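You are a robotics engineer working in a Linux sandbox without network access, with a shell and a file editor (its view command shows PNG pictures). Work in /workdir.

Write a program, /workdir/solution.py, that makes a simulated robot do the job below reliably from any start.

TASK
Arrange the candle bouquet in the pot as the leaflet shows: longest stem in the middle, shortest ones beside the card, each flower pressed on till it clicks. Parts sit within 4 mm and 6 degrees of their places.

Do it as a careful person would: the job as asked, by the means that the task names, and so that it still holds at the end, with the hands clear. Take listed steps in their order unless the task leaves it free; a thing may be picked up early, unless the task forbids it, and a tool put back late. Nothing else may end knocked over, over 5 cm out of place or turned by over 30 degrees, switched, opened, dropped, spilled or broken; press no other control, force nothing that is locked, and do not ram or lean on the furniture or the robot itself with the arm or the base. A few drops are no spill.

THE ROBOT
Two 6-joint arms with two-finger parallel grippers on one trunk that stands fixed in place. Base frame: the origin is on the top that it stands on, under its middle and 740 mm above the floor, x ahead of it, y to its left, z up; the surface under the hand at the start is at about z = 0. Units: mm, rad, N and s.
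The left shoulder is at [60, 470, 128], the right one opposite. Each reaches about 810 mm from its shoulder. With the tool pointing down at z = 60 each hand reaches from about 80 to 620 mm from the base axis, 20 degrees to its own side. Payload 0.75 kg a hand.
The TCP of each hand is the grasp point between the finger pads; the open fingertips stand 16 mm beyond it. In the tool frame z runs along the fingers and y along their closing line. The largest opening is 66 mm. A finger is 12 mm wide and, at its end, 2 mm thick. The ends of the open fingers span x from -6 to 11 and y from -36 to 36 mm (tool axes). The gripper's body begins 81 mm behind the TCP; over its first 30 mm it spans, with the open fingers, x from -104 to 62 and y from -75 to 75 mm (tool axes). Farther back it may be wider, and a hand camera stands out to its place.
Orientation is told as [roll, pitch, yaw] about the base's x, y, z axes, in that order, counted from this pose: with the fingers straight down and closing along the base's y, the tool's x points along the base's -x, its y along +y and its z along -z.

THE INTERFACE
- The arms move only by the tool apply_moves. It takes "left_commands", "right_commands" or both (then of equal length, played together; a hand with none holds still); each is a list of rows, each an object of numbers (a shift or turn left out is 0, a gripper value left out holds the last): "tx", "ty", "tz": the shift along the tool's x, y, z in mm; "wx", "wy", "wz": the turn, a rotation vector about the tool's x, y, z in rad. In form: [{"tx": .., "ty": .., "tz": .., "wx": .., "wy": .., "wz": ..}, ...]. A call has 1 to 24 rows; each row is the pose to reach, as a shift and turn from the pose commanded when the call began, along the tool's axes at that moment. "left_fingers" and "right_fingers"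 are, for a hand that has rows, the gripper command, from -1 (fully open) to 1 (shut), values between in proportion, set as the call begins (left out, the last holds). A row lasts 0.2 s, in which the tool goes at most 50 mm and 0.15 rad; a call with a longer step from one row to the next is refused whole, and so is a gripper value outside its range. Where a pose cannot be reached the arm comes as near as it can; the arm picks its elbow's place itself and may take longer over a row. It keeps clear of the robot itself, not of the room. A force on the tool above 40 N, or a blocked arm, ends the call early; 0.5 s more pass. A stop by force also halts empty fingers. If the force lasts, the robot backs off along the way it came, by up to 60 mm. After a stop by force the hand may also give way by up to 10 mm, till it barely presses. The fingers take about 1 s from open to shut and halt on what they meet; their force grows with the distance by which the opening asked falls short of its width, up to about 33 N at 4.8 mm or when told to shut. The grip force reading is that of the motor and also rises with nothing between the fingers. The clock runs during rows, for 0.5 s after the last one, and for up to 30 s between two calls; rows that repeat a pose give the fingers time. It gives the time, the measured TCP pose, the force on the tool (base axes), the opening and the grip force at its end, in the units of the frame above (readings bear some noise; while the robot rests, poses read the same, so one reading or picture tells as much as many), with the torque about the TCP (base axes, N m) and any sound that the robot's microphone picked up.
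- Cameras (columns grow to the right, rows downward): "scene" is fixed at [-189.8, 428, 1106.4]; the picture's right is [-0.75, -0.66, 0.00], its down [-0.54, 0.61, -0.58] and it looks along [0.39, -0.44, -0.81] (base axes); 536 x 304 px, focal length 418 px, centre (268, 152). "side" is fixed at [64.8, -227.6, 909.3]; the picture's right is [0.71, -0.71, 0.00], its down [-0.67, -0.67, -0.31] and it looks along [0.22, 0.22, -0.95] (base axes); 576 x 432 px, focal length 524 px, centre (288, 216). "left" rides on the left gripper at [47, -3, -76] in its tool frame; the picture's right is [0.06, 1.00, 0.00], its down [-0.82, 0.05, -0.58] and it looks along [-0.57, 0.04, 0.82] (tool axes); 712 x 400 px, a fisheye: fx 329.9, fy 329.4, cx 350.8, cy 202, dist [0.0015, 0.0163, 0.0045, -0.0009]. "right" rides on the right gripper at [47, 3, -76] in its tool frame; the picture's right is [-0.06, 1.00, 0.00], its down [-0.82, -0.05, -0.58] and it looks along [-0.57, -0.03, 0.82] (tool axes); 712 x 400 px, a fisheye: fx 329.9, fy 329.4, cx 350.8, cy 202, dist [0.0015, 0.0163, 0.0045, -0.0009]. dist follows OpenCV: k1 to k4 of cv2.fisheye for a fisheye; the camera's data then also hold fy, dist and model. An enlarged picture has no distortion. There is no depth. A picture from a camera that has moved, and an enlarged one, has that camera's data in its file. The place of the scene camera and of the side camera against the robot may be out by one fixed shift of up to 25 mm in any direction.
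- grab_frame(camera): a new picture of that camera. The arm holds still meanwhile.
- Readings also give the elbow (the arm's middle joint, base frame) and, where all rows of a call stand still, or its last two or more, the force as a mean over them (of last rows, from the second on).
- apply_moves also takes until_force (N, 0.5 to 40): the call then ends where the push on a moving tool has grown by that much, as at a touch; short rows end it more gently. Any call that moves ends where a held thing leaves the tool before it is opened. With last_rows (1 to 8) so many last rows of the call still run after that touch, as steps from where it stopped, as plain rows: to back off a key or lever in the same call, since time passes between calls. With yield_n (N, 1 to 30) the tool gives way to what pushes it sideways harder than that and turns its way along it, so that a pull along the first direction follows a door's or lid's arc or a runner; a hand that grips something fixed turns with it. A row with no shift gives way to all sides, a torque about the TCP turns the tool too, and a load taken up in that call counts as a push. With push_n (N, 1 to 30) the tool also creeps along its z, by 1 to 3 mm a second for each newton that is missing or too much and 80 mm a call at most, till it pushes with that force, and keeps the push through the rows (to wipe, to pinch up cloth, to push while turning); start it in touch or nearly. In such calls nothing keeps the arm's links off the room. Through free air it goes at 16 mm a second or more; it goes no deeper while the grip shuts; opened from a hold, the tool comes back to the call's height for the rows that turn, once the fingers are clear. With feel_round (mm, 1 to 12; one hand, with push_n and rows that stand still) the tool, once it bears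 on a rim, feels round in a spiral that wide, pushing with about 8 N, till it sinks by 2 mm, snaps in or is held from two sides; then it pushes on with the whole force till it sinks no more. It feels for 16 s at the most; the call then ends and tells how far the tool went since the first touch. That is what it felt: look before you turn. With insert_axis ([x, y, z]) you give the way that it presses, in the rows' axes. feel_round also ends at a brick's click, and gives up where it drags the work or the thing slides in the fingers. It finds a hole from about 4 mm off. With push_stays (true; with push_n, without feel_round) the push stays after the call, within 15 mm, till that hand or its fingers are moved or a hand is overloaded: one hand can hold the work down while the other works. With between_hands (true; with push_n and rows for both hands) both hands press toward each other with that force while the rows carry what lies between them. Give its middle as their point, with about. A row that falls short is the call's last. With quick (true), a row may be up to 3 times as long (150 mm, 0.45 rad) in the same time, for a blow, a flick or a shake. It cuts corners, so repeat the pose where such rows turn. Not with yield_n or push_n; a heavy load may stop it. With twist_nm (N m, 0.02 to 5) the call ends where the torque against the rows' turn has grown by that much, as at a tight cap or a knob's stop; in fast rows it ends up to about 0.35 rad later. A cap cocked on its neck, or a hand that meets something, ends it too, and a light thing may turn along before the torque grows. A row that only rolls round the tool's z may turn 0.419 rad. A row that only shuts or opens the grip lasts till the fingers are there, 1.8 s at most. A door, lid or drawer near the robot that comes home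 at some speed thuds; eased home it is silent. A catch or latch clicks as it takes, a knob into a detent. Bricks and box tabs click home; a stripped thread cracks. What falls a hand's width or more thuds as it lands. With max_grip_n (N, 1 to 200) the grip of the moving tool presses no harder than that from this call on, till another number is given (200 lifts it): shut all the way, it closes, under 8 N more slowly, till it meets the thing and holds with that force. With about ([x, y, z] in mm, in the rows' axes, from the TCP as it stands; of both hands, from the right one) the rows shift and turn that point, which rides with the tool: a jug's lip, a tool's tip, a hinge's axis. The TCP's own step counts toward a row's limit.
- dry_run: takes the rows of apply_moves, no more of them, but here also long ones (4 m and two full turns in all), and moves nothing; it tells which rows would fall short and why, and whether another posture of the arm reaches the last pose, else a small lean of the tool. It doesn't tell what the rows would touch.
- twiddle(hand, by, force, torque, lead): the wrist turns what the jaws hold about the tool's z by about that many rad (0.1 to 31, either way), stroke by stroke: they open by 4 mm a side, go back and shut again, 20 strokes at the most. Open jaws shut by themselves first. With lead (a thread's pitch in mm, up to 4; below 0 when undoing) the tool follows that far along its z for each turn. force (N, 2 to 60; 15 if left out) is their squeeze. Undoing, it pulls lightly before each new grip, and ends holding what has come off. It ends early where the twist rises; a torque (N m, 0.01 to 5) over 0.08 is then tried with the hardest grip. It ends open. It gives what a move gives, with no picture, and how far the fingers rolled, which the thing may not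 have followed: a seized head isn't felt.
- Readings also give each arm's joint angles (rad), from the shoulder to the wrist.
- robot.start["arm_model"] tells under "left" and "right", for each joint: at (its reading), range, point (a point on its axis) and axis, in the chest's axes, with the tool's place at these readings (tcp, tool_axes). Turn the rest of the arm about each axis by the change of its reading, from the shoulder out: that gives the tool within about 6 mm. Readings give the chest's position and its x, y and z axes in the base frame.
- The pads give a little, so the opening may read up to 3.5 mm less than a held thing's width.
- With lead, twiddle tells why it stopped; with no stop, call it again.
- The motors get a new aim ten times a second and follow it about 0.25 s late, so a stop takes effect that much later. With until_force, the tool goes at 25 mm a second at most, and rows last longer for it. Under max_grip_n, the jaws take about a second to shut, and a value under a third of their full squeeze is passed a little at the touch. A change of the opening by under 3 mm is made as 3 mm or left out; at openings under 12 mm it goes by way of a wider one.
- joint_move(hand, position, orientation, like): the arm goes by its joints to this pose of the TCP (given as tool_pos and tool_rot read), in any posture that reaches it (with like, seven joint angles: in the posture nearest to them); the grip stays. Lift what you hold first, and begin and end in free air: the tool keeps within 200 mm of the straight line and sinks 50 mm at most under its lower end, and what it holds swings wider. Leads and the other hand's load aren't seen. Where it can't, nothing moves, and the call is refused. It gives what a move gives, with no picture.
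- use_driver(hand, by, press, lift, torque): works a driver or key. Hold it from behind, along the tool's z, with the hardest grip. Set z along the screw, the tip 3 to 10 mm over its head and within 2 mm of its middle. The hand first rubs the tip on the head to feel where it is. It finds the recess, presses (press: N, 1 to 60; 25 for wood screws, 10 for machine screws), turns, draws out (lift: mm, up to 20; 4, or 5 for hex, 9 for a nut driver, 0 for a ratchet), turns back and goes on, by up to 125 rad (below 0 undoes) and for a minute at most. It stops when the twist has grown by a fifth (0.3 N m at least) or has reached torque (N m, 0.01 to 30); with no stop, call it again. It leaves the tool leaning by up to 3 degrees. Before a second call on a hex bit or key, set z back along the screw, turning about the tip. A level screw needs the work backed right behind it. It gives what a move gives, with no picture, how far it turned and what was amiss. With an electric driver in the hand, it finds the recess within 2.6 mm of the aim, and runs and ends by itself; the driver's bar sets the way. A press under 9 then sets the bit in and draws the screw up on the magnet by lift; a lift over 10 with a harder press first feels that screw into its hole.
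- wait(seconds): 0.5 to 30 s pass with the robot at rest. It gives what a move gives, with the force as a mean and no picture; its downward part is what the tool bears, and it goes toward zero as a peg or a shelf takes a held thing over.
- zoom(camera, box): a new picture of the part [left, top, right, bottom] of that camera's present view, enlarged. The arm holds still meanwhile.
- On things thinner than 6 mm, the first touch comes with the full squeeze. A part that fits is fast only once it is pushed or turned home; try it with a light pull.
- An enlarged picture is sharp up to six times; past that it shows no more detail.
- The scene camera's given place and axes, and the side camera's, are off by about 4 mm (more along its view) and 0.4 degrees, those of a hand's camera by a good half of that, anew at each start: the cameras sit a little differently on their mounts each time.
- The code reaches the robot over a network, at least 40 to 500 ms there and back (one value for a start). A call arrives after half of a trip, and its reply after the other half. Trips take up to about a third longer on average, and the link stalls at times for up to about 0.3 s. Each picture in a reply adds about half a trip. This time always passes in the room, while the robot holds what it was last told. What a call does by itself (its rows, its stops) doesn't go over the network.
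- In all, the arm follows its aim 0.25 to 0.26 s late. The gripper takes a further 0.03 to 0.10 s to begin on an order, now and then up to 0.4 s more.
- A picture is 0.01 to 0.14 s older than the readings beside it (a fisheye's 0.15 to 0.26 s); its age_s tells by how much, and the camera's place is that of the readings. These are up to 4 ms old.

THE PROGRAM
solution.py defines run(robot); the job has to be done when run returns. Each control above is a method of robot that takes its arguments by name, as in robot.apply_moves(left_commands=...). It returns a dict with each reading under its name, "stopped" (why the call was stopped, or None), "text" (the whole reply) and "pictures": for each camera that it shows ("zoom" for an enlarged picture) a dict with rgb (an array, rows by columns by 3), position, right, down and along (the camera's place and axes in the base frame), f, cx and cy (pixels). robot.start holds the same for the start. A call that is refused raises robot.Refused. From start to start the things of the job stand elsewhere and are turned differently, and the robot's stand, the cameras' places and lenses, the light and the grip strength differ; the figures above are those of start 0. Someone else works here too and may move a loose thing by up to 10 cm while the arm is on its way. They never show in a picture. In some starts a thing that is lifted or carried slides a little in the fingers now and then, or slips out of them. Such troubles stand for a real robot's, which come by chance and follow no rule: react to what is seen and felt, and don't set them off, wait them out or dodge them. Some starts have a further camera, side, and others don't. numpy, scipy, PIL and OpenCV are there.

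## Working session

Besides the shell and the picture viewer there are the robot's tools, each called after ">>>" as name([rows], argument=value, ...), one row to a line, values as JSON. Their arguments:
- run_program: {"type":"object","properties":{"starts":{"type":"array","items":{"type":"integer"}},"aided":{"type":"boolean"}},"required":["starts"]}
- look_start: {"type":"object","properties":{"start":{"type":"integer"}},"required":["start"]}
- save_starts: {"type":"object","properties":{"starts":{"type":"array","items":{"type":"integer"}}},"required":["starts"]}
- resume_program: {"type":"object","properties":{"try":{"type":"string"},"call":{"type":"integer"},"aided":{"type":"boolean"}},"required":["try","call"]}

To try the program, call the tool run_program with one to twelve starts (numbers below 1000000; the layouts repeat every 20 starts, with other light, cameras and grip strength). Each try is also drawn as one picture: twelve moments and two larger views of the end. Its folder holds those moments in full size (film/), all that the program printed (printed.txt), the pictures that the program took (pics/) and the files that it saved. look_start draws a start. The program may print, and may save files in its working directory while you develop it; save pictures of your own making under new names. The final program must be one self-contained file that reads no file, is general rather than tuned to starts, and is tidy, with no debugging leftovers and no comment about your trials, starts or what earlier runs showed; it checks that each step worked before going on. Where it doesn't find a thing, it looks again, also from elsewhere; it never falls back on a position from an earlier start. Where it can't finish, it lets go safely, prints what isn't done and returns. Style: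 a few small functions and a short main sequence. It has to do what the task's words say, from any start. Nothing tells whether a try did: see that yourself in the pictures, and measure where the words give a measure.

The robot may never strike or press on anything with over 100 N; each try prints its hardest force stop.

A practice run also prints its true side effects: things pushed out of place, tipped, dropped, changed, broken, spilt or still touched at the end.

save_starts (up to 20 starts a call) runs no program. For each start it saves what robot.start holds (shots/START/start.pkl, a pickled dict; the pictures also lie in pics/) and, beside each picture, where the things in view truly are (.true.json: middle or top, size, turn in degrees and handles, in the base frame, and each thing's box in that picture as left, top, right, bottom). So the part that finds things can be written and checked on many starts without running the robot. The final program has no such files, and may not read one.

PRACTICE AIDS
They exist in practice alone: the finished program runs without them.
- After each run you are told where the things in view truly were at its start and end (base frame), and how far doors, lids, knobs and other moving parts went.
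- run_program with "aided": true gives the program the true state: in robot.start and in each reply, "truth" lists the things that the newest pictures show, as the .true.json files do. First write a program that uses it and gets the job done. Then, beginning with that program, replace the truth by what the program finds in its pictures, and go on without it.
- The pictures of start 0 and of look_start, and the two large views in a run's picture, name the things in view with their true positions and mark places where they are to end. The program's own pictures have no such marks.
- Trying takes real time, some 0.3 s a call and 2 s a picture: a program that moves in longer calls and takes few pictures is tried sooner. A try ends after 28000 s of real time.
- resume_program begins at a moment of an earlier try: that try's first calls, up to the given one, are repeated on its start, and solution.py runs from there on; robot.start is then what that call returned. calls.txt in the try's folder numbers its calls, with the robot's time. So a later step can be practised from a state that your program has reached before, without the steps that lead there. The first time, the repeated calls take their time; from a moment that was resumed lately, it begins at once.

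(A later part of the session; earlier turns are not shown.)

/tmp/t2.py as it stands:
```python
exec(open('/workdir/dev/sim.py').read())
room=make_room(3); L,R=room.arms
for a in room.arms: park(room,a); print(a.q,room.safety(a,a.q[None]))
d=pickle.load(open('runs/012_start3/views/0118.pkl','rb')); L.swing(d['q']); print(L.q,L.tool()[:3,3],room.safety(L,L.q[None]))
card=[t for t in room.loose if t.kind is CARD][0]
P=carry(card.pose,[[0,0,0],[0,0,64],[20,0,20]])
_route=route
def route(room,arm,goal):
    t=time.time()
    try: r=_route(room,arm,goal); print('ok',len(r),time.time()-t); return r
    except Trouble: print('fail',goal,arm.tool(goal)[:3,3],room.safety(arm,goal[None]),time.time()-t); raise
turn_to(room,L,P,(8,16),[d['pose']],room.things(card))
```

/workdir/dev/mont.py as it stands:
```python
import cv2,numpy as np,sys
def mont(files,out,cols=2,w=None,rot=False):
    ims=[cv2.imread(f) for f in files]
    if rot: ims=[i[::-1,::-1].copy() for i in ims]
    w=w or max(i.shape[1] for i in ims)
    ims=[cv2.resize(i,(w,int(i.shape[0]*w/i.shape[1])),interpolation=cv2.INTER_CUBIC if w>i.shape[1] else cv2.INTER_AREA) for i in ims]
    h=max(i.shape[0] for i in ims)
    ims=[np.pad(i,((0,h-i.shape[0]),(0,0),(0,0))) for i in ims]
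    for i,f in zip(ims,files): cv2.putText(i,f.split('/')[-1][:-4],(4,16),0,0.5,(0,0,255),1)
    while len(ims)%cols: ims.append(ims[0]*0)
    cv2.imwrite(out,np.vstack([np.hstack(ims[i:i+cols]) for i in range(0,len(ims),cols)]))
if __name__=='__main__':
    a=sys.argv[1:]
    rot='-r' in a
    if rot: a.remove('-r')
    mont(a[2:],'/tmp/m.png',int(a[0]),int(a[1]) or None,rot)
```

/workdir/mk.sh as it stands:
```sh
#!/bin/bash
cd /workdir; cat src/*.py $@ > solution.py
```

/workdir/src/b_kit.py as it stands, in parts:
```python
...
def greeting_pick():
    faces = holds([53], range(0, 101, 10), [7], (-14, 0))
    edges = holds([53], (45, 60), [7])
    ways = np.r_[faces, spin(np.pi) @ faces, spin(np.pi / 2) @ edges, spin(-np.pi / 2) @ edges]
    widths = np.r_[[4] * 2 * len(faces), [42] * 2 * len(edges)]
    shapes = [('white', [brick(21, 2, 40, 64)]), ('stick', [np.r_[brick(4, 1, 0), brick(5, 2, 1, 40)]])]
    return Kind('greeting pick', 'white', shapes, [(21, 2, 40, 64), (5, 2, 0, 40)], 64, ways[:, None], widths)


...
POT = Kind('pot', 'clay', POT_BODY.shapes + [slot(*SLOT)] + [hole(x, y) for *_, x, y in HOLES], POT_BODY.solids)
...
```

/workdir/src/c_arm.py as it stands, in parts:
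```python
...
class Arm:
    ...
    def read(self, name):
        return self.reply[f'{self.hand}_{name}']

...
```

View /tmp/m.png

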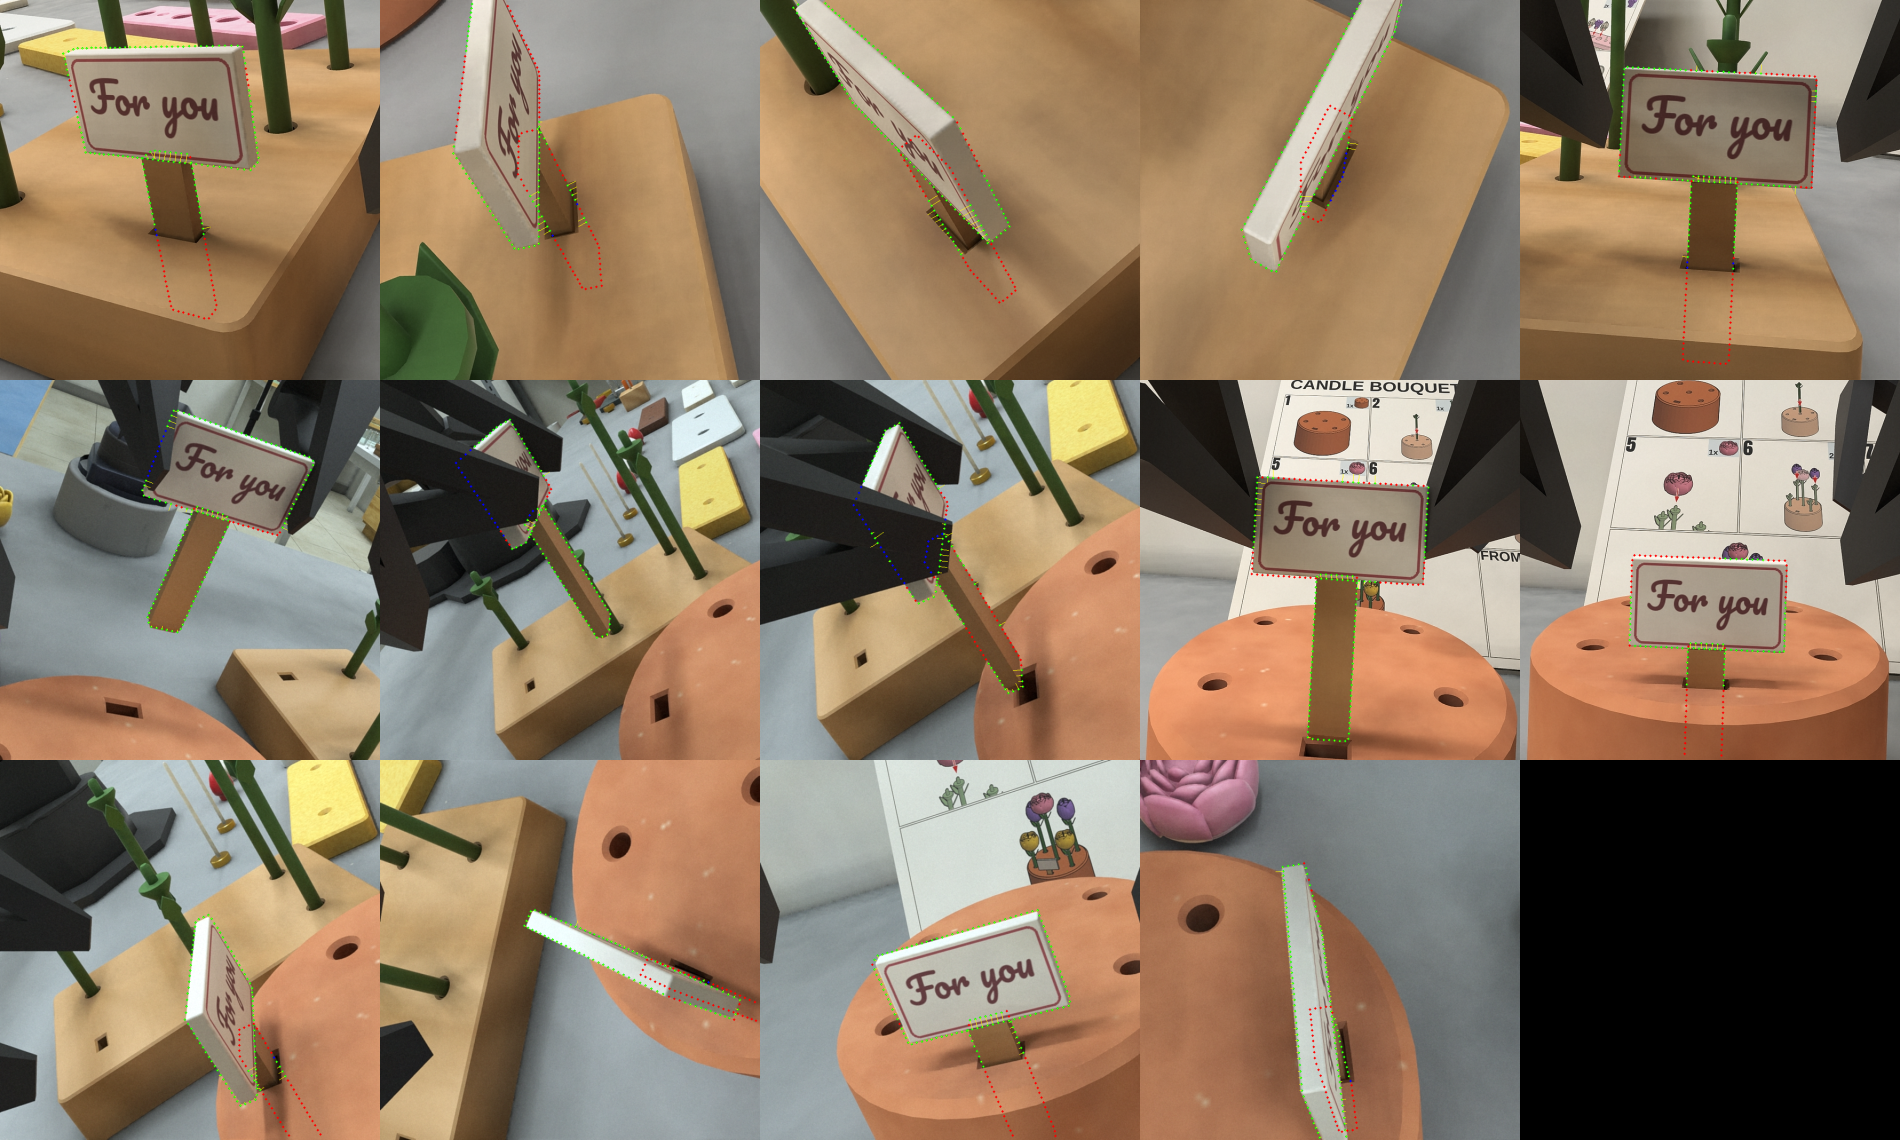

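```bash
cd /workdir && sed -i 's/brick(21, 2, 40, 64)/brick(21, 2, 39, 64)/; s/brick(5, 2, 1, 40)/brick(5, 2, 1, 39)/; s/\[(21, 2, 40, 64), (5, 2, 0, 40)\]/[(21, 2, 39, 64), (5, 2, 0, 39)]/' src/b_kit.py && ./mk.sh dev/rec.py dev/t2.py
```

```text
(no output)
```

>>> run_program(starts=[0,4,7,11,15,18], aided=true)

```text
start 0: the program ran to its end; ended at 187 s after 118 calls; force stops 0; side effects: none; picture: runs/014_start0/film.png
truly, at the start (base frame, mm): terracotta pot middle [368.0, -29.0, 38.0], turned -88.0 degrees; long flower stem middle [406.0, 184.0, 86.0], turned -89.0 degrees; medium flower stem middle [407.0, 125.0, 67.0], turned -89.0 degrees; medium flower stem middle [346.0, 180.0, 67.0], turned -89.0 degrees; short flower stem middle [347.0, 124.0, 48.0], turned -89.0 degrees; short flower stem middle [286.0, 178.0, 48.0], turned -89.0 degrees; greeting pick middle [287.0, 122.0, 38.0], turned -89.0 degrees; pink peony candle middle [404.0, -167.0, 20.0], turned 164.0 degrees; purple tulip candle middle [331.0, -144.0, 23.0], turned -78.0 degrees; purple tulip candle middle [317.0, -242.0, 17.0], turned -21.0 degrees; yellow rose candle middle [262.0, -60.0, 19.0], turned -150.0 degrees; yellow rose candle middle [158.0, -53.0, 19.0], turned 8.0 degrees; leaflet middle [566.0, -77.0, 133.0], turned -88.0 degrees; stem block middle [347.0, 152.0, 14.0], turned -89.0 degrees; brass-footed wick middle [230.0, 325.0, 45.0], turned -90.0 degrees; yellow wax layer middle [320.0, 340.0, 8.0], turned -90.0 degrees
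truly, at the end (base frame, mm): terracotta pot middle [368.0, -29.0, 38.0], turned -88.0 degrees; long flower stem middle [406.0, 184.0, 86.0], turned -89.0 degrees; medium flower stem middle [407.0, 125.0, 67.0], turned -89.0 degrees; medium flower stem middle [346.0, 180.0, 67.0], turned -89.0 degrees; short flower stem middle [347.0, 124.0, 48.0], turned -89.0 degrees; short flower stem middle [286.0, 178.0, 48.0], turned -89.0 degrees; greeting pick middle [287.0, 122.0, 38.0], turned -89.0 degrees; pink peony candle middle [404.0, -167.0, 20.0], turned 164.0 degrees; purple tulip candle middle [331.0, -144.0, 23.0], turned -78.0 degrees; purple tulip candle middle [317.0, -242.0, 17.0], turned -21.0 degrees; yellow rose candle middle [262.0, -60.0, 19.0], turned -150.0 degrees; yellow rose candle middle [158.0, -53.0, 19.0], turned 8.0 degrees; leaflet middle [566.0, -77.0, 133.0], turned -88.0 degrees; pink wax layer middle [405.0, 340.0, 7.0], turned -90.0 degrees; yellow wax layer middle [320.0, 340.0, 8.0], turned -90.0 degrees; brass-footed wick middle [230.0, 395.0, 45.0], turned -90.0 degrees

start 4: the program ran to its end; ended at 153 s after 113 calls; force stops 0; side effects: none; picture: runs/014_start4/film.png
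truly, at the start (base frame, mm): terracotta pot middle [393.0, 26.0, 38.0], turned -2.0 degrees; long flower stem middle [329.0, 227.0, 86.0], turned -85.0 degrees; medium flower stem middle [334.0, 169.0, 67.0], turned -85.0 degrees; medium flower stem middle [270.0, 219.0, 67.0], turned -85.0 degrees; short flower stem middle [275.0, 163.0, 48.0], turned -85.0 degrees; short flower stem middle [210.0, 213.0, 48.0], turned -85.0 degrees; greeting pick middle [215.0, 158.0, 38.0], turned -85.0 degrees; pink peony candle middle [363.0, -189.0, 20.0], turned -78.0 degrees; purple tulip candle middle [230.0, 17.0, 17.0], turned 158.0 degrees; purple tulip candle middle [302.0, -117.0, 17.0], turned -98.0 degrees; yellow rose candle middle [224.0, -137.0, 19.0], turned 164.0 degrees; yellow rose candle middle [40.0, -100.0, 19.0], turned 99.0 degrees; pink wax layer middle [405.0, 390.0, 7.0], turned -90.0 degrees; yellow wax layer middle [320.0, 390.0, 8.0], turned -90.0 degrees; stem block middle [272.0, 191.0, 14.0], turned -85.0 degrees; brass-footed wick middle [230.0, 375.0, 45.0], turned -90.0 degrees
truly, at the end (base frame, mm): terracotta pot middle [393.0, 26.0, 38.0], turned -2.0 degrees; long flower stem middle [329.0, 227.0, 86.0], turned -85.0 degrees; medium flower stem middle [334.0, 169.0, 67.0], turned -85.0 degrees; medium flower stem middle [270.0, 219.0, 67.0], turned -85.0 degrees; short flower stem middle [275.0, 163.0, 48.0], turned -85.0 degrees; short flower stem middle [210.0, 213.0, 48.0], turned -85.0 degrees; greeting pick middle [215.0, 158.0, 38.0], turned -85.0 degrees; pink peony candle middle [363.0, -189.0, 20.0], turned -78.0 degrees; purple tulip candle middle [230.0, 17.0, 17.0], turned 158.0 degrees; purple tulip candle middle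 [302.0, -117.0, 17.0], turned -98.0 degrees; yellow rose candle middle [224.0, -137.0, 19.0], turned 164.0 degrees; yellow rose candle middle [40.0, -100.0, 19.0], turned 99.0 degrees; stem block middle [272.0, 191.0, 14.0], turned -85.0 degrees; pink wax layer middle [405.0, 390.0, 7.0], turned -90.0 degrees; yellow wax layer middle [320.0, 390.0, 8.0], turned -90.0 degrees; leaflet middle [586.0, 51.0, 133.0], turned -92.0 degrees

start 7: the program ran to its end; ended at 155 s after 118 calls; force stops 0; side effects: none; picture: runs/014_start7/film.png
truly, at the start (base frame, mm): terracotta pot middle [345.0, -12.0, 38.0], turned -87.0 degrees; long flower stem middle [424.0, 195.0, 86.0], turned -86.0 degrees; medium flower stem middle [428.0, 137.0, 67.0], turned -86.0 degrees; medium flower stem middle [364.0, 189.0, 67.0], turned -86.0 degrees; short flower stem middle [368.0, 133.0, 48.0], turned -86.0 degrees; short flower stem middle [304.0, 184.0, 48.0], turned -86.0 degrees; greeting pick middle [308.0, 128.0, 38.0], turned -86.0 degrees; pink peony candle middle [387.0, -156.0, 20.0], turned -35.0 degrees; purple tulip candle middle [211.0, -109.0, 23.0], turned -81.0 degrees; purple tulip candle middle [373.0, -233.0, 17.0], turned 80.0 degrees; yellow rose candle middle [147.0, -121.0, 19.0], turned -157.0 degrees; yellow rose candle middle [175.0, -202.0, 19.0], turned 121.0 degrees; stem block middle [366.0, 161.0, 14.0], turned -86.0 degrees; brass-footed wick middle [230.0, 325.0, 45.0], turned -90.0 degrees; yellow wax layer middle [320.0, 340.0, 8.0], turned -90.0 degrees; pink wax layer middle [405.0, 340.0, 7.0], turned -90.0 degrees
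truly, at the end (base frame, mm): terracotta pot middle [345.0, -12.0, 38.0], turned -87.0 degrees; long flower stem middle [424.0, 195.0, 86.0], turned -86.0 degrees; medium flower stem middle [428.0, 137.0, 67.0], turned -86.0 degrees; medium flower stem middle [364.0, 189.0, 67.0], turned -86.0 degrees; short flower stem middle [368.0, 133.0, 48.0], turned -86.0 degrees; short flower stem middle [304.0, 184.0, 48.0], turned -86.0 degrees; greeting pick middle [308.0, 128.0, 38.0], turned -86.0 degrees; pink peony candle middle [387.0, -156.0, 20.0], turned -35.0 degrees; purple tulip candle middle [282.0, -149.0, 23.0], turned -72.0 degrees; purple tulip candle middle [373.0, -233.0, 17.0], turned 80.0 degrees; yellow rose candle middle [147.0, -121.0, 19.0], turned -157.0 degrees; yellow rose candle middle [175.0, -202.0, 19.0], turned 121.0 degrees; leaflet middle [588.0, -17.0, 133.0], turned -93.0 degrees; pink wax layer middle [405.0, 340.0, 7.0], turned -90.0 degrees; yellow wax layer middle [320.0, 340.0, 8.0], turned -90.0 degrees; brass-footed wick middle [230.0, 395.0, 45.0], turned -90.0 degrees

start 11: the program ran to its end; ended at 166 s after 121 calls; force stops 0; side effects: none; picture: runs/014_start11/film.png
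truly, at the start (base frame, mm): terracotta pot middle [307.0, 71.0, 38.0], turned 75.0 degrees; long flower stem middle [334.0, 286.0, 86.0], turned -74.0 degrees; medium flower stem middle [351.0, 230.0, 67.0], turned -74.0 degrees; medium flower stem middle [277.0, 267.0, 67.0], turned -74.0 degrees; short flower stem middle [293.0, 213.0, 48.0], turned -74.0 degrees; short flower stem middle [220.0, 251.0, 48.0], turned -74.0 degrees; greeting pick middle [235.0, 197.0, 38.0], turned -74.0 degrees; pink peony candle middle [412.0, -53.0, 20.0], turned 66.0 degrees; purple tulip candle middle [320.0, -68.0, 23.0], turned -95.0 degrees; purple tulip candle middle [238.0, -161.0, 17.0], turned -65.0 degrees; yellow rose candle middle [205.0, -59.0, 19.0], turned 79.0 degrees; yellow rose candle middle [124.0, -105.0, 19.0], turned 95.0 degrees; yellow wax layer middle [320.0, 440.0, 8.0], turned -90.0 degrees; brass-footed wick middle [230.0, 425.0, 45.0], turned -90.0 degrees; pink wax layer middle [405.0, 440.0, 7.0], turned -90.0 degrees; stem block middle [285.0, 240.0, 14.0], turned -74.0 degrees
truly, at the end (base frame, mm): terracotta pot middle [400.0, 89.0, 38.0], turned 43.0 degrees; long flower stem middle [334.0, 286.0, 86.0], turned -74.0 degrees; medium flower stem middle [351.0, 230.0, 67.0], turned -74.0 degrees; medium flower stem middle [277.0, 267.0, 67.0], turned -74.0 degrees; short flower stem middle [293.0, 213.0, 48.0], turned -74.0 degrees; short flower stem middle [220.0, 251.0, 48.0], turned -74.0 degrees; greeting pick middle [235.0, 197.0, 38.0], turned -74.0 degrees; pink peony candle middle [412.0, -53.0, 20.0], turned 66.0 degrees; purple tulip candle middle [320.0, -68.0, 23.0], turned -95.0 degrees; purple tulip candle middle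 [238.0, -161.0, 17.0], turned -65.0 degrees; yellow rose candle middle [205.0, -59.0, 19.0], turned 79.0 degrees; yellow rose candle middle [124.0, -105.0, 19.0], turned 95.0 degrees; pink wax layer middle [405.0, 440.0, 7.0], turned -90.0 degrees; yellow wax layer middle [320.0, 440.0, 8.0], turned -90.0 degrees; brass-footed wick middle [230.0, 425.0, 45.0], turned -90.0 degrees; stem block middle [285.0, 240.0, 14.0], turned -74.0 degrees

start 15: the program ran to its end; ended at 212 s after 118 calls; force stops 0; side effects: none; picture: runs/014_start15/film.png
truly, at the start (base frame, mm): terracotta pot middle [448.0, 10.0, 38.0], turned 97.0 degrees; long flower stem middle [299.0, 83.0, 86.0], turned -84.0 degrees; medium flower stem middle [306.0, 25.0, 67.0], turned -84.0 degrees; medium flower stem middle [240.0, 74.0, 67.0], turned -84.0 degrees; short flower stem middle [246.0, 18.0, 48.0], turned -84.0 degrees; short flower stem middle [180.0, 68.0, 48.0], turned -84.0 degrees; greeting pick middle [186.0, 12.0, 38.0], turned -84.0 degrees; pink peony candle middle [480.0, -142.0, 20.0], turned 143.0 degrees; purple tulip candle middle [396.0, -118.0, 23.0], turned -116.0 degrees; purple tulip candle middle [354.0, -208.0, 17.0], turned 162.0 degrees; yellow rose candle middle [272.0, -152.0, 19.0], turned 40.0 degrees; yellow rose candle middle [169.0, -232.0, 19.0], turned -75.0 degrees; stem block middle [243.0, 46.0, 14.0], turned -84.0 degrees; leaflet middle [644.0, 43.0, 133.0], turned -92.0 degrees; brass-footed wick middle [280.0, 375.0, 45.0], turned -90.0 degrees; yellow wax layer middle [370.0, 390.0, 8.0], turned -90.0 degrees
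truly, at the end (base frame, mm): terracotta pot middle [448.0, 10.0, 38.0], turned 97.0 degrees; long flower stem middle [299.0, 83.0, 86.0], turned -84.0 degrees; medium flower stem middle [306.0, 25.0, 67.0], turned -84.0 degrees; medium flower stem middle [240.0, 74.0, 67.0], turned -84.0 degrees; short flower stem middle [246.0, 18.0, 48.0], turned -84.0 degrees; short flower stem middle [180.0, 68.0, 48.0], turned -84.0 degrees; greeting pick middle [186.0, 12.0, 38.0], turned -84.0 degrees; pink peony candle middle [480.0, -142.0, 20.0], turned 143.0 degrees; purple tulip candle middle [396.0, -118.0, 23.0], turned -116.0 degrees; purple tulip candle middle [354.0, -208.0, 17.0], turned 162.0 degrees; yellow rose candle middle [272.0, -152.0, 19.0], turned 40.0 degrees; yellow rose candle middle [169.0, -232.0, 19.0], turned -75.0 degrees; stem block middle [243.0, 46.0, 14.0], turned -84.0 degrees; yellow wax layer middle [370.0, 390.0, 8.0], turned -90.0 degrees; brass-footed wick middle [280.0, 375.0, 45.0], turned -90.0 degrees; pink wax layer middle [455.0, 390.0, 7.0], turned -90.0 degrees

start 18: the program crashed; ended at 98 s after 84 calls; force stops 7, the hardest at 81 N; side effects: none; picture: runs/014_start18/film.png
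truly, at the start (base frame, mm): terracotta pot middle [389.0, 21.0, 38.0], turned -2.0 degrees; long flower stem middle [472.0, 191.0, 86.0], turned -90.0 degrees; medium flower stem middle [472.0, 132.0, 67.0], turned -90.0 degrees; medium flower stem middle [412.0, 189.0, 67.0], turned -90.0 degrees; short flower stem middle [412.0, 133.0, 48.0], turned -90.0 degrees; short flower stem middle [352.0, 189.0, 48.0], turned -90.0 degrees; greeting pick middle [352.0, 133.0, 38.0], turned -90.0 degrees; pink peony candle middle [409.0, -107.0, 20.0], turned -70.0 degrees; purple tulip candle middle [332.0, -138.0, 17.0], turned -36.0 degrees; purple tulip candle middle [394.0, -210.0, 17.0], turned -54.0 degrees; yellow rose candle middle [236.0, -92.0, 19.0], turned -89.0 degrees; yellow rose candle middle [309.0, -222.0, 19.0], turned 16.0 degrees; stem block middle [412.0, 161.0, 14.0], turned -90.0 degrees; brass-footed wick middle [280.0, 375.0, 45.0], turned -90.0 degrees; leaflet middle [623.0, 85.0, 133.0], turned -94.0 degrees; yellow wax layer middle [370.0, 390.0, 8.0], turned -90.0 degrees
truly, at the end (base frame, mm): terracotta pot middle [299.0, 42.0, 38.0], turned -29.0 degrees; long flower stem middle [473.0, 194.0, 86.0], turned -89.0 degrees; medium flower stem middle [474.0, 142.0, 67.0], turned -93.0 degrees; medium flower stem middle [413.0, 193.0, 67.0], turned -88.0 degrees; short flower stem middle [414.0, 137.0, 48.0], turned -88.0 degrees; short flower stem middle [353.0, 191.0, 48.0], turned -88.0 degrees; greeting pick middle [354.0, 135.0, 38.0], turned -88.0 degrees; pink peony candle middle [426.0, -98.0, 20.0], turned -32.0 degrees; purple tulip candle middle [444.0, -148.0, 17.0], turned 70.0 degrees; purple tulip candle middle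 [394.0, -210.0, 17.0], turned -54.0 degrees; yellow rose candle middle [236.0, -92.0, 19.0], turned -89.0 degrees; yellow rose candle middle [309.0, -222.0, 19.0], turned 16.0 degrees; stem block middle [413.0, 165.0, 14.0], turned -88.0 degrees; leaflet middle [654.0, 118.0, 133.0], turned -90.0 degrees; brass-footed wick middle [280.0, 375.0, 45.0], turned -90.0 degrees; yellow wax layer middle [370.0, 390.0, 8.0], turned -90.0 degrees
Traceback (most recent call last):
  File "solution.py", line 821, in run
    turn_to(room,arm,corners(t),sl,known,room.things(t)); v=View(arm,corners(t)); known.append(v.pose); log(v.n,t.kind.name,true(robot,t.kind,t.middle))
    ~~~~~~~^^^^^^^^^^^^^^^^^^^^^^^^^^^^^^^^^^^^^^^^^^^^^
  File "solution.py", line 671, in turn_to
    raise Trouble(f'the {arm.hand} camera finds no place to look from')
<run_path>.Trouble: the left camera finds no place to look from
```

```bash
cd /workdir; for n in 0 11 18; do echo == $n; cut -c1-170 runs/014_start$n/log.txt | head -42; done; for n in 4 7 15; do grep -E '^(pot|sweep)|None$' runs/014_start$n/log.txt; done
```

```text
== 0
sweep [4, 8, 11, 14, 18, 21, 25, 28, 31, 34, 37, 40] 62.8 1.622217582
pot [380. -28.  75.] ([368.0, -29.0, 38.0], -88.0, 0, [0.0, 75.0])
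the left camera finds no place to look from
pot [380. -28.  75.   0.   0.   0.] ([368.0, -29.0, 38.0], -88.0, 0, [0.0, 75.0]) 62.8 1.696714927
45 left [305.5 101.3 167.4] [-13.6  -4.5   2.3  -0.9  -0.9 -86.2]
49 left [ 220.4 -110.   146.2] [ 1.7 -1.3 -2.5 -0.5 -0.9 -0.7]
55 left [490.9  81.3 141.4] [-0.6  0.4  0.   0.3  0.1 -0. ]
59 right [ 351.2 -177.7  157.2] [  2.6  -0.1 -14.9   1.1  -3.5   0.1]
63 right [264.5  78.  150.4] [ 3.8  0.5 -3.5 -0.4  0.7 -0.2]
67 right [175.6 -89.8 136.3] [-0.8 -0.3 -1.2 -0.4 -0.4 -0. ]
pot [363.2 -25.   75.    0.    0.  -87.3] ([368.0, -29.0, 38.0], -88.0, 0, [0.0, 75.0]) 104.2 3.861149017
71 medium stem ([407.0, 125.0, 67.0], -89.0, 0, [6.0, 128.0])
75 medium stem ([407.0, 125.0, 67.0], -89.0, 0, [6.0, 128.0])
79 medium stem ([407.0, 125.0, 67.0], -89.0, 0, [6.0, 128.0])
82 greeting pick ([287.0, 122.0, 38.0], -89.0, 0, [6.0, 70.0])
86 greeting pick ([287.0, 122.0, 38.0], -89.0, 0, [6.0, 70.0])
90 greeting pick ([287.0, 122.0, 38.0], -89.0, 0, [6.0, 70.0])
96 tulip ([331.0, -144.0, 23.0], -78.0, 0, [0.0, 45.0])
101 tulip ([331.0, -144.0, 23.0], -78.0, 0, [0.0, 45.0])
106 tulip ([331.0, -144.0, 23.0], -78.0, 0, [0.0, 45.0])
110 tulip ([317.0, -242.0, 17.0], -21.0, 90, [0.0, 34.0])
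114 tulip ([317.0, -242.0, 17.0], -21.0, 90, [0.0, 34.0])
118 tulip ([317.0, -242.0, 17.0], -21.0, 90, [0.0, 34.0])
== 11
sweep [4, 7, 10, 13, 16, 19, 23, 26, 29, 32, 36, 40] 60.7 1.430790239
pot [308.  68.  75.] ([307.0, 71.0, 38.0], 75.0, 0, [0.0, 75.0])
the left camera finds no place to look from
pot [308.  68.  75.   0.   0.   0.] ([307.0, 71.0, 38.0], 75.0, 0, [0.0, 75.0]) 60.7 1.583093598
44 left [389.2 188.8 153.7] [ 0.9  3.7 14.1 -1.4  3.  74.9]
49 left [159.5 125.6 128.7] [-4.1  3.7 -1.9  1.  -0.3  1.1]
53 left [236.9 -75.  144.3] None
56 left [228.7 -50.8 144.7] None
59 left [223.7 -72.8 139.1] None
62 left [245.3 -54.2 150.3] None
65 left [219.2 -55.9 136.1] None
68 left [249.2 -62.9 143.5] None
71 left [279.  -65.8 162. ] None
the left camera does not make out the pot
pot [311.6  79.5  75.    0.    0.   76.2] ([386.0, 36.0, 38.0], 76.0, 0, [0.0, 75.0]) 93.7 3.82698225
74 medium stem ([351.0, 230.0, 67.0], -74.0, 0, [6.0, 128.0])
78 medium stem ([351.0, 230.0, 67.0], -74.0, 0, [6.0, 128.0])
82 medium stem ([351.0, 230.0, 67.0], -74.0, 0, [6.0, 128.0])
86 greeting pick ([235.0, 197.0, 38.0], -74.0, 0, [6.0, 70.0])
90 greeting pick ([235.0, 197.0, 38.0], -74.0, 0, [6.0, 70.0])
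94 greeting pick ([235.0, 197.0, 38.0], -74.0, 0, [6.0, 70.0])
99 tulip ([320.0, -68.0, 23.0], -95.0, 0, [0.0, 45.0])
104 tulip ([320.0, -68.0, 23.0], -95.0, 0, [0.0, 45.0])
109 tulip ([320.0, -68.0, 23.0], -95.0, 0, [0.0, 45.0])
113 tulip ([238.0, -161.0, 17.0], -65.0, 90, [0.0, 34.0])
117 tulip ([238.0, -161.0, 17.0], -65.0, 90, [0.0, 34.0])
121 tulip ([238.0, -161.0, 17.0], -65.0, 90, [0.0, 34.0])
== 18
sweep [4, 8, 11, 14, 18, 22, 26, 30, 33, 36, 39, 43] 55.3 1.4655386000000001
pot [384.  28.  75.] ([389.0, 21.0, 38.0], -2.0, 0, [0.0, 75.0])
the left camera finds no place to look from
pot [384.  28.  75.   0.   0.   0.] ([389.0, 21.0, 38.0], -2.0, 0, [0.0, 75.0]) 55.3 1.574279226
48 left [231.5  90.4 116.6] [10.5 -1.2  4.6  0.8 -1.5 91.9]
52 left [505.2 129.  166.9] [ -2.4   0.7  -0.7   0.9  -0.1 -93.9]
55 left [177.7  26.2  97.9] None
58 left [189.6  11.6 110.5] None
61 left [178.4  17.  104.1] None
  # 62 joint_move stopped (left hand): the force on the tool passed its limit at 40 N (the readings are from after the stop); the commanded pose is now the measured one N
the left camera finds no place to look from
pot [314.5  69.4  75.    0.    0.   33.7] ([389.0, 21.0, 38.0], -2.0, 0, [0.0, 75.0]) 76.8 3.362249984
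70 medium stem ([472.0, 132.0, 67.0], -90.0, 0, [6.0, 128.0])
73 medium stem ([474.0, 142.0, 67.0], -92.0, 4, [5.0, 129.0])
76 medium stem ([474.0, 142.0, 67.0], -93.0, 4, [5.0, 128.0])
  # 77 joint_move stopped (left hand): the force on the tool passed its limit at 81 N (the readings are from after the stop); the commanded pose is now the measured one N
  # 79 joint_move stopped (left hand): the force on the tool passed its limit at 54 N (the readings are from after the stop); the commanded pose is now the measured one N
  # 81 joint_move stopped (left hand): the force on the tool passed its limit at 56 N (the readings are from after the stop); the commanded pose is now the measured one N
  # 82 joint_move stopped (left hand): the force on the tool passed its limit at 51 N (the readings are from after the stop); the commanded pose is now the measured one N
  # 83 joint_move stopped (left hand): the force on the tool passed its limit at 48 N (the readings are from after the stop); the commanded pose is now the measured one N
  # 84 joint_move stopped (left hand): the force on the tool passed its limit at 58 N (the readings are from after the stop); the commanded pose is now the measured one N
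sweep [4, 7, 10, 13, 16, 19, 23, 27, 30, 33, 36, 39] 56.2 1.429967939
pot [392.  24.  75.] ([393.0, 26.0, 38.0], -2.0, 0, [0.0, 75.0])
pot [392.  24.  75.   0.   0.   0.] ([393.0, 26.0, 38.0], -2.0, 0, [0.0, 75.0]) 56.2 1.512391532
pot [400.   20.1  75.    0.    0.   -1.9] ([393.0, 26.0, 38.0], -2.0, 0, [0.0, 75.0]) 90.3 4.383025025999999
sweep [4, 8, 11, 14, 18, 22, 26, 30, 33, 36, 39, 43] 53.3 1.5602495209999998
pot [356.   8.  75.] ([345.0, -12.0, 38.0], -87.0, 0, [0.0, 75.0])
pot [356.   8.  75.   0.   0.   0.] ([345.0, -12.0, 38.0], -87.0, 0, [0.0, 75.0]) 53.3 1.6827646140000003
pot [342.3 -17.   75.    0.    0.  -87.5] ([345.0, -12.0, 38.0], -87.0, 0, [0.0, 75.0]) 90.7 3.8267729569999998
sweep [4, 8, 11, 14, 18, 22, 26, 30, 33, 36, 39, 43] 77.2 1.4382015940000001
pot [448.  20.  75.] ([448.0, 10.0, 38.0], 97.0, 0, [0.0, 75.0])
pot [448.  20.  75.   0.   0.   0.] ([448.0, 10.0, 38.0], 97.0, 0, [0.0, 75.0]) 77.2 1.503406889
pot [446.6   7.1  75.    0.    0.   96.6] ([448.0, 10.0, 38.0], 97.0, 0, [0.0, 75.0]) 122.7 4.321081453
```

View /workdir/runs/014_start18/film.png

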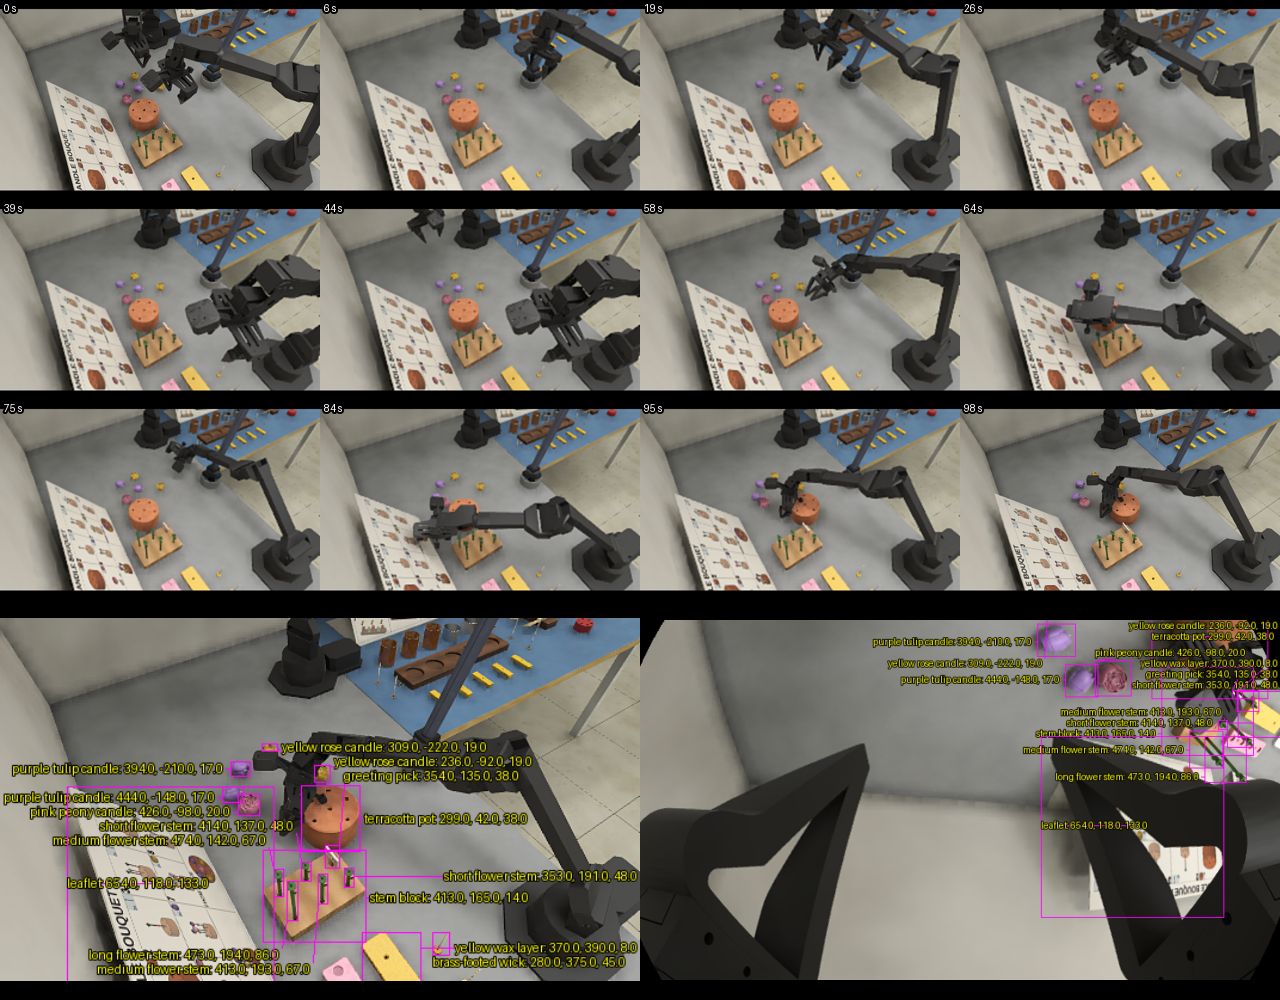

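```bash
cd /workdir && python3 - <<'E'
exec(open('dev/sim.py').read())
for st in (11,7):
  last={}
  for f in sorted(glob.glob(f'runs/014_start{st}/views/*.pkl')):
    d=pickle.load(open(f,'rb'))
    s=[(t['name'][:6],t['centre'][:2],t['yaw']) for t in d['truth'] if ('pot' in t['name'] if st==11 else 'tulip' in t['name'])]
    if s!=last or st==11 and 40<int(f[-8:-4])<60: print(f[-8:-4],d['hand'],d['tool'][:3,3],s)
    last=s
E
python3 dev/mont.py -r 5 380 runs/014_start11/views/00{44,49,53,56,71}.png runs/014_start18/views/00{48,52,55,58,61}.png
```

```text
0004 left [206.9 240.7 229.7] [('terrac', [307.0, 71.0], 75.0)]
0044 left [357.  123.8 102.7] [('terrac', [307.0, 71.0], 75.0)]
0049 left [236.3  93.1  97.8] [('terrac', [307.0, 71.0], 75.0)]
0053 left [265.2  -1.6 105. ] [('terrac', [386.0, 36.0], 76.0)]
0056 left [263.4  20.1 105.6] [('terrac', [386.0, 36.0], 76.0)]
0059 left [257.2   0.2 103.1] [('terrac', [386.0, 36.0], 76.0)]
0104 right [344.4 -80.4  54.7] [('terrac', [385.0, 36.0], 76.0)]
0109 right [306.3 -40.8  66.9] [('terrac', [400.0, 89.0], 43.0)]
0004 left [129.1 120.9 228.6] [('purple', [211.0, -109.0], -81.0), ('purple', [373.0, -233.0], 80.0)]
0098 right [187.7 -93.8  58.2] [('purple', [245.0, -153.0], -79.0), ('purple', [373.0, -233.0], 80.0)]
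0106 right [ 216.7 -136.1   57.1] [('purple', [282.0, -150.0], -72.0), ('purple', [373.0, -233.0], 80.0)]
0114 right [ 344.  -197.4   58.8] [('purple', [282.0, -150.0], -71.0), ('purple', [373.0, -233.0], 80.0)]
0118 right [ 413.8 -224.3   66.2] [('purple', [282.0, -149.0], -72.0), ('purple', [373.0, -233.0], 80.0)]
```

View /tmp/m.png

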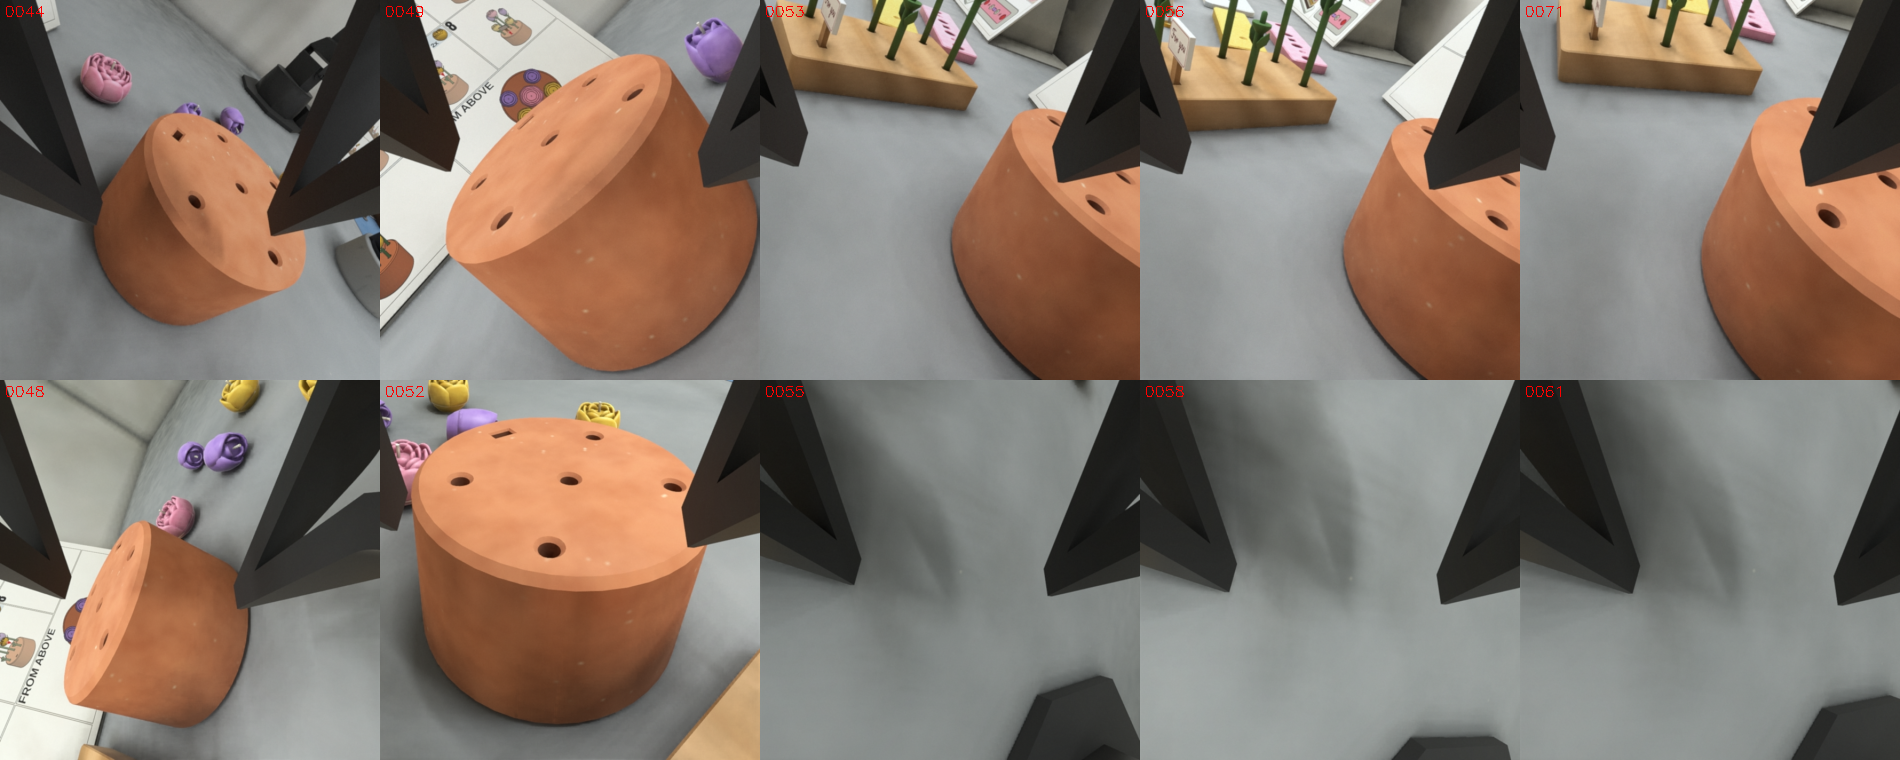

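```bash
cd /workdir
python3 dev/mont.py -r 3 640 $(ls runs/014_start15/views/*.png | head -12)
```

```text
(no output)
```

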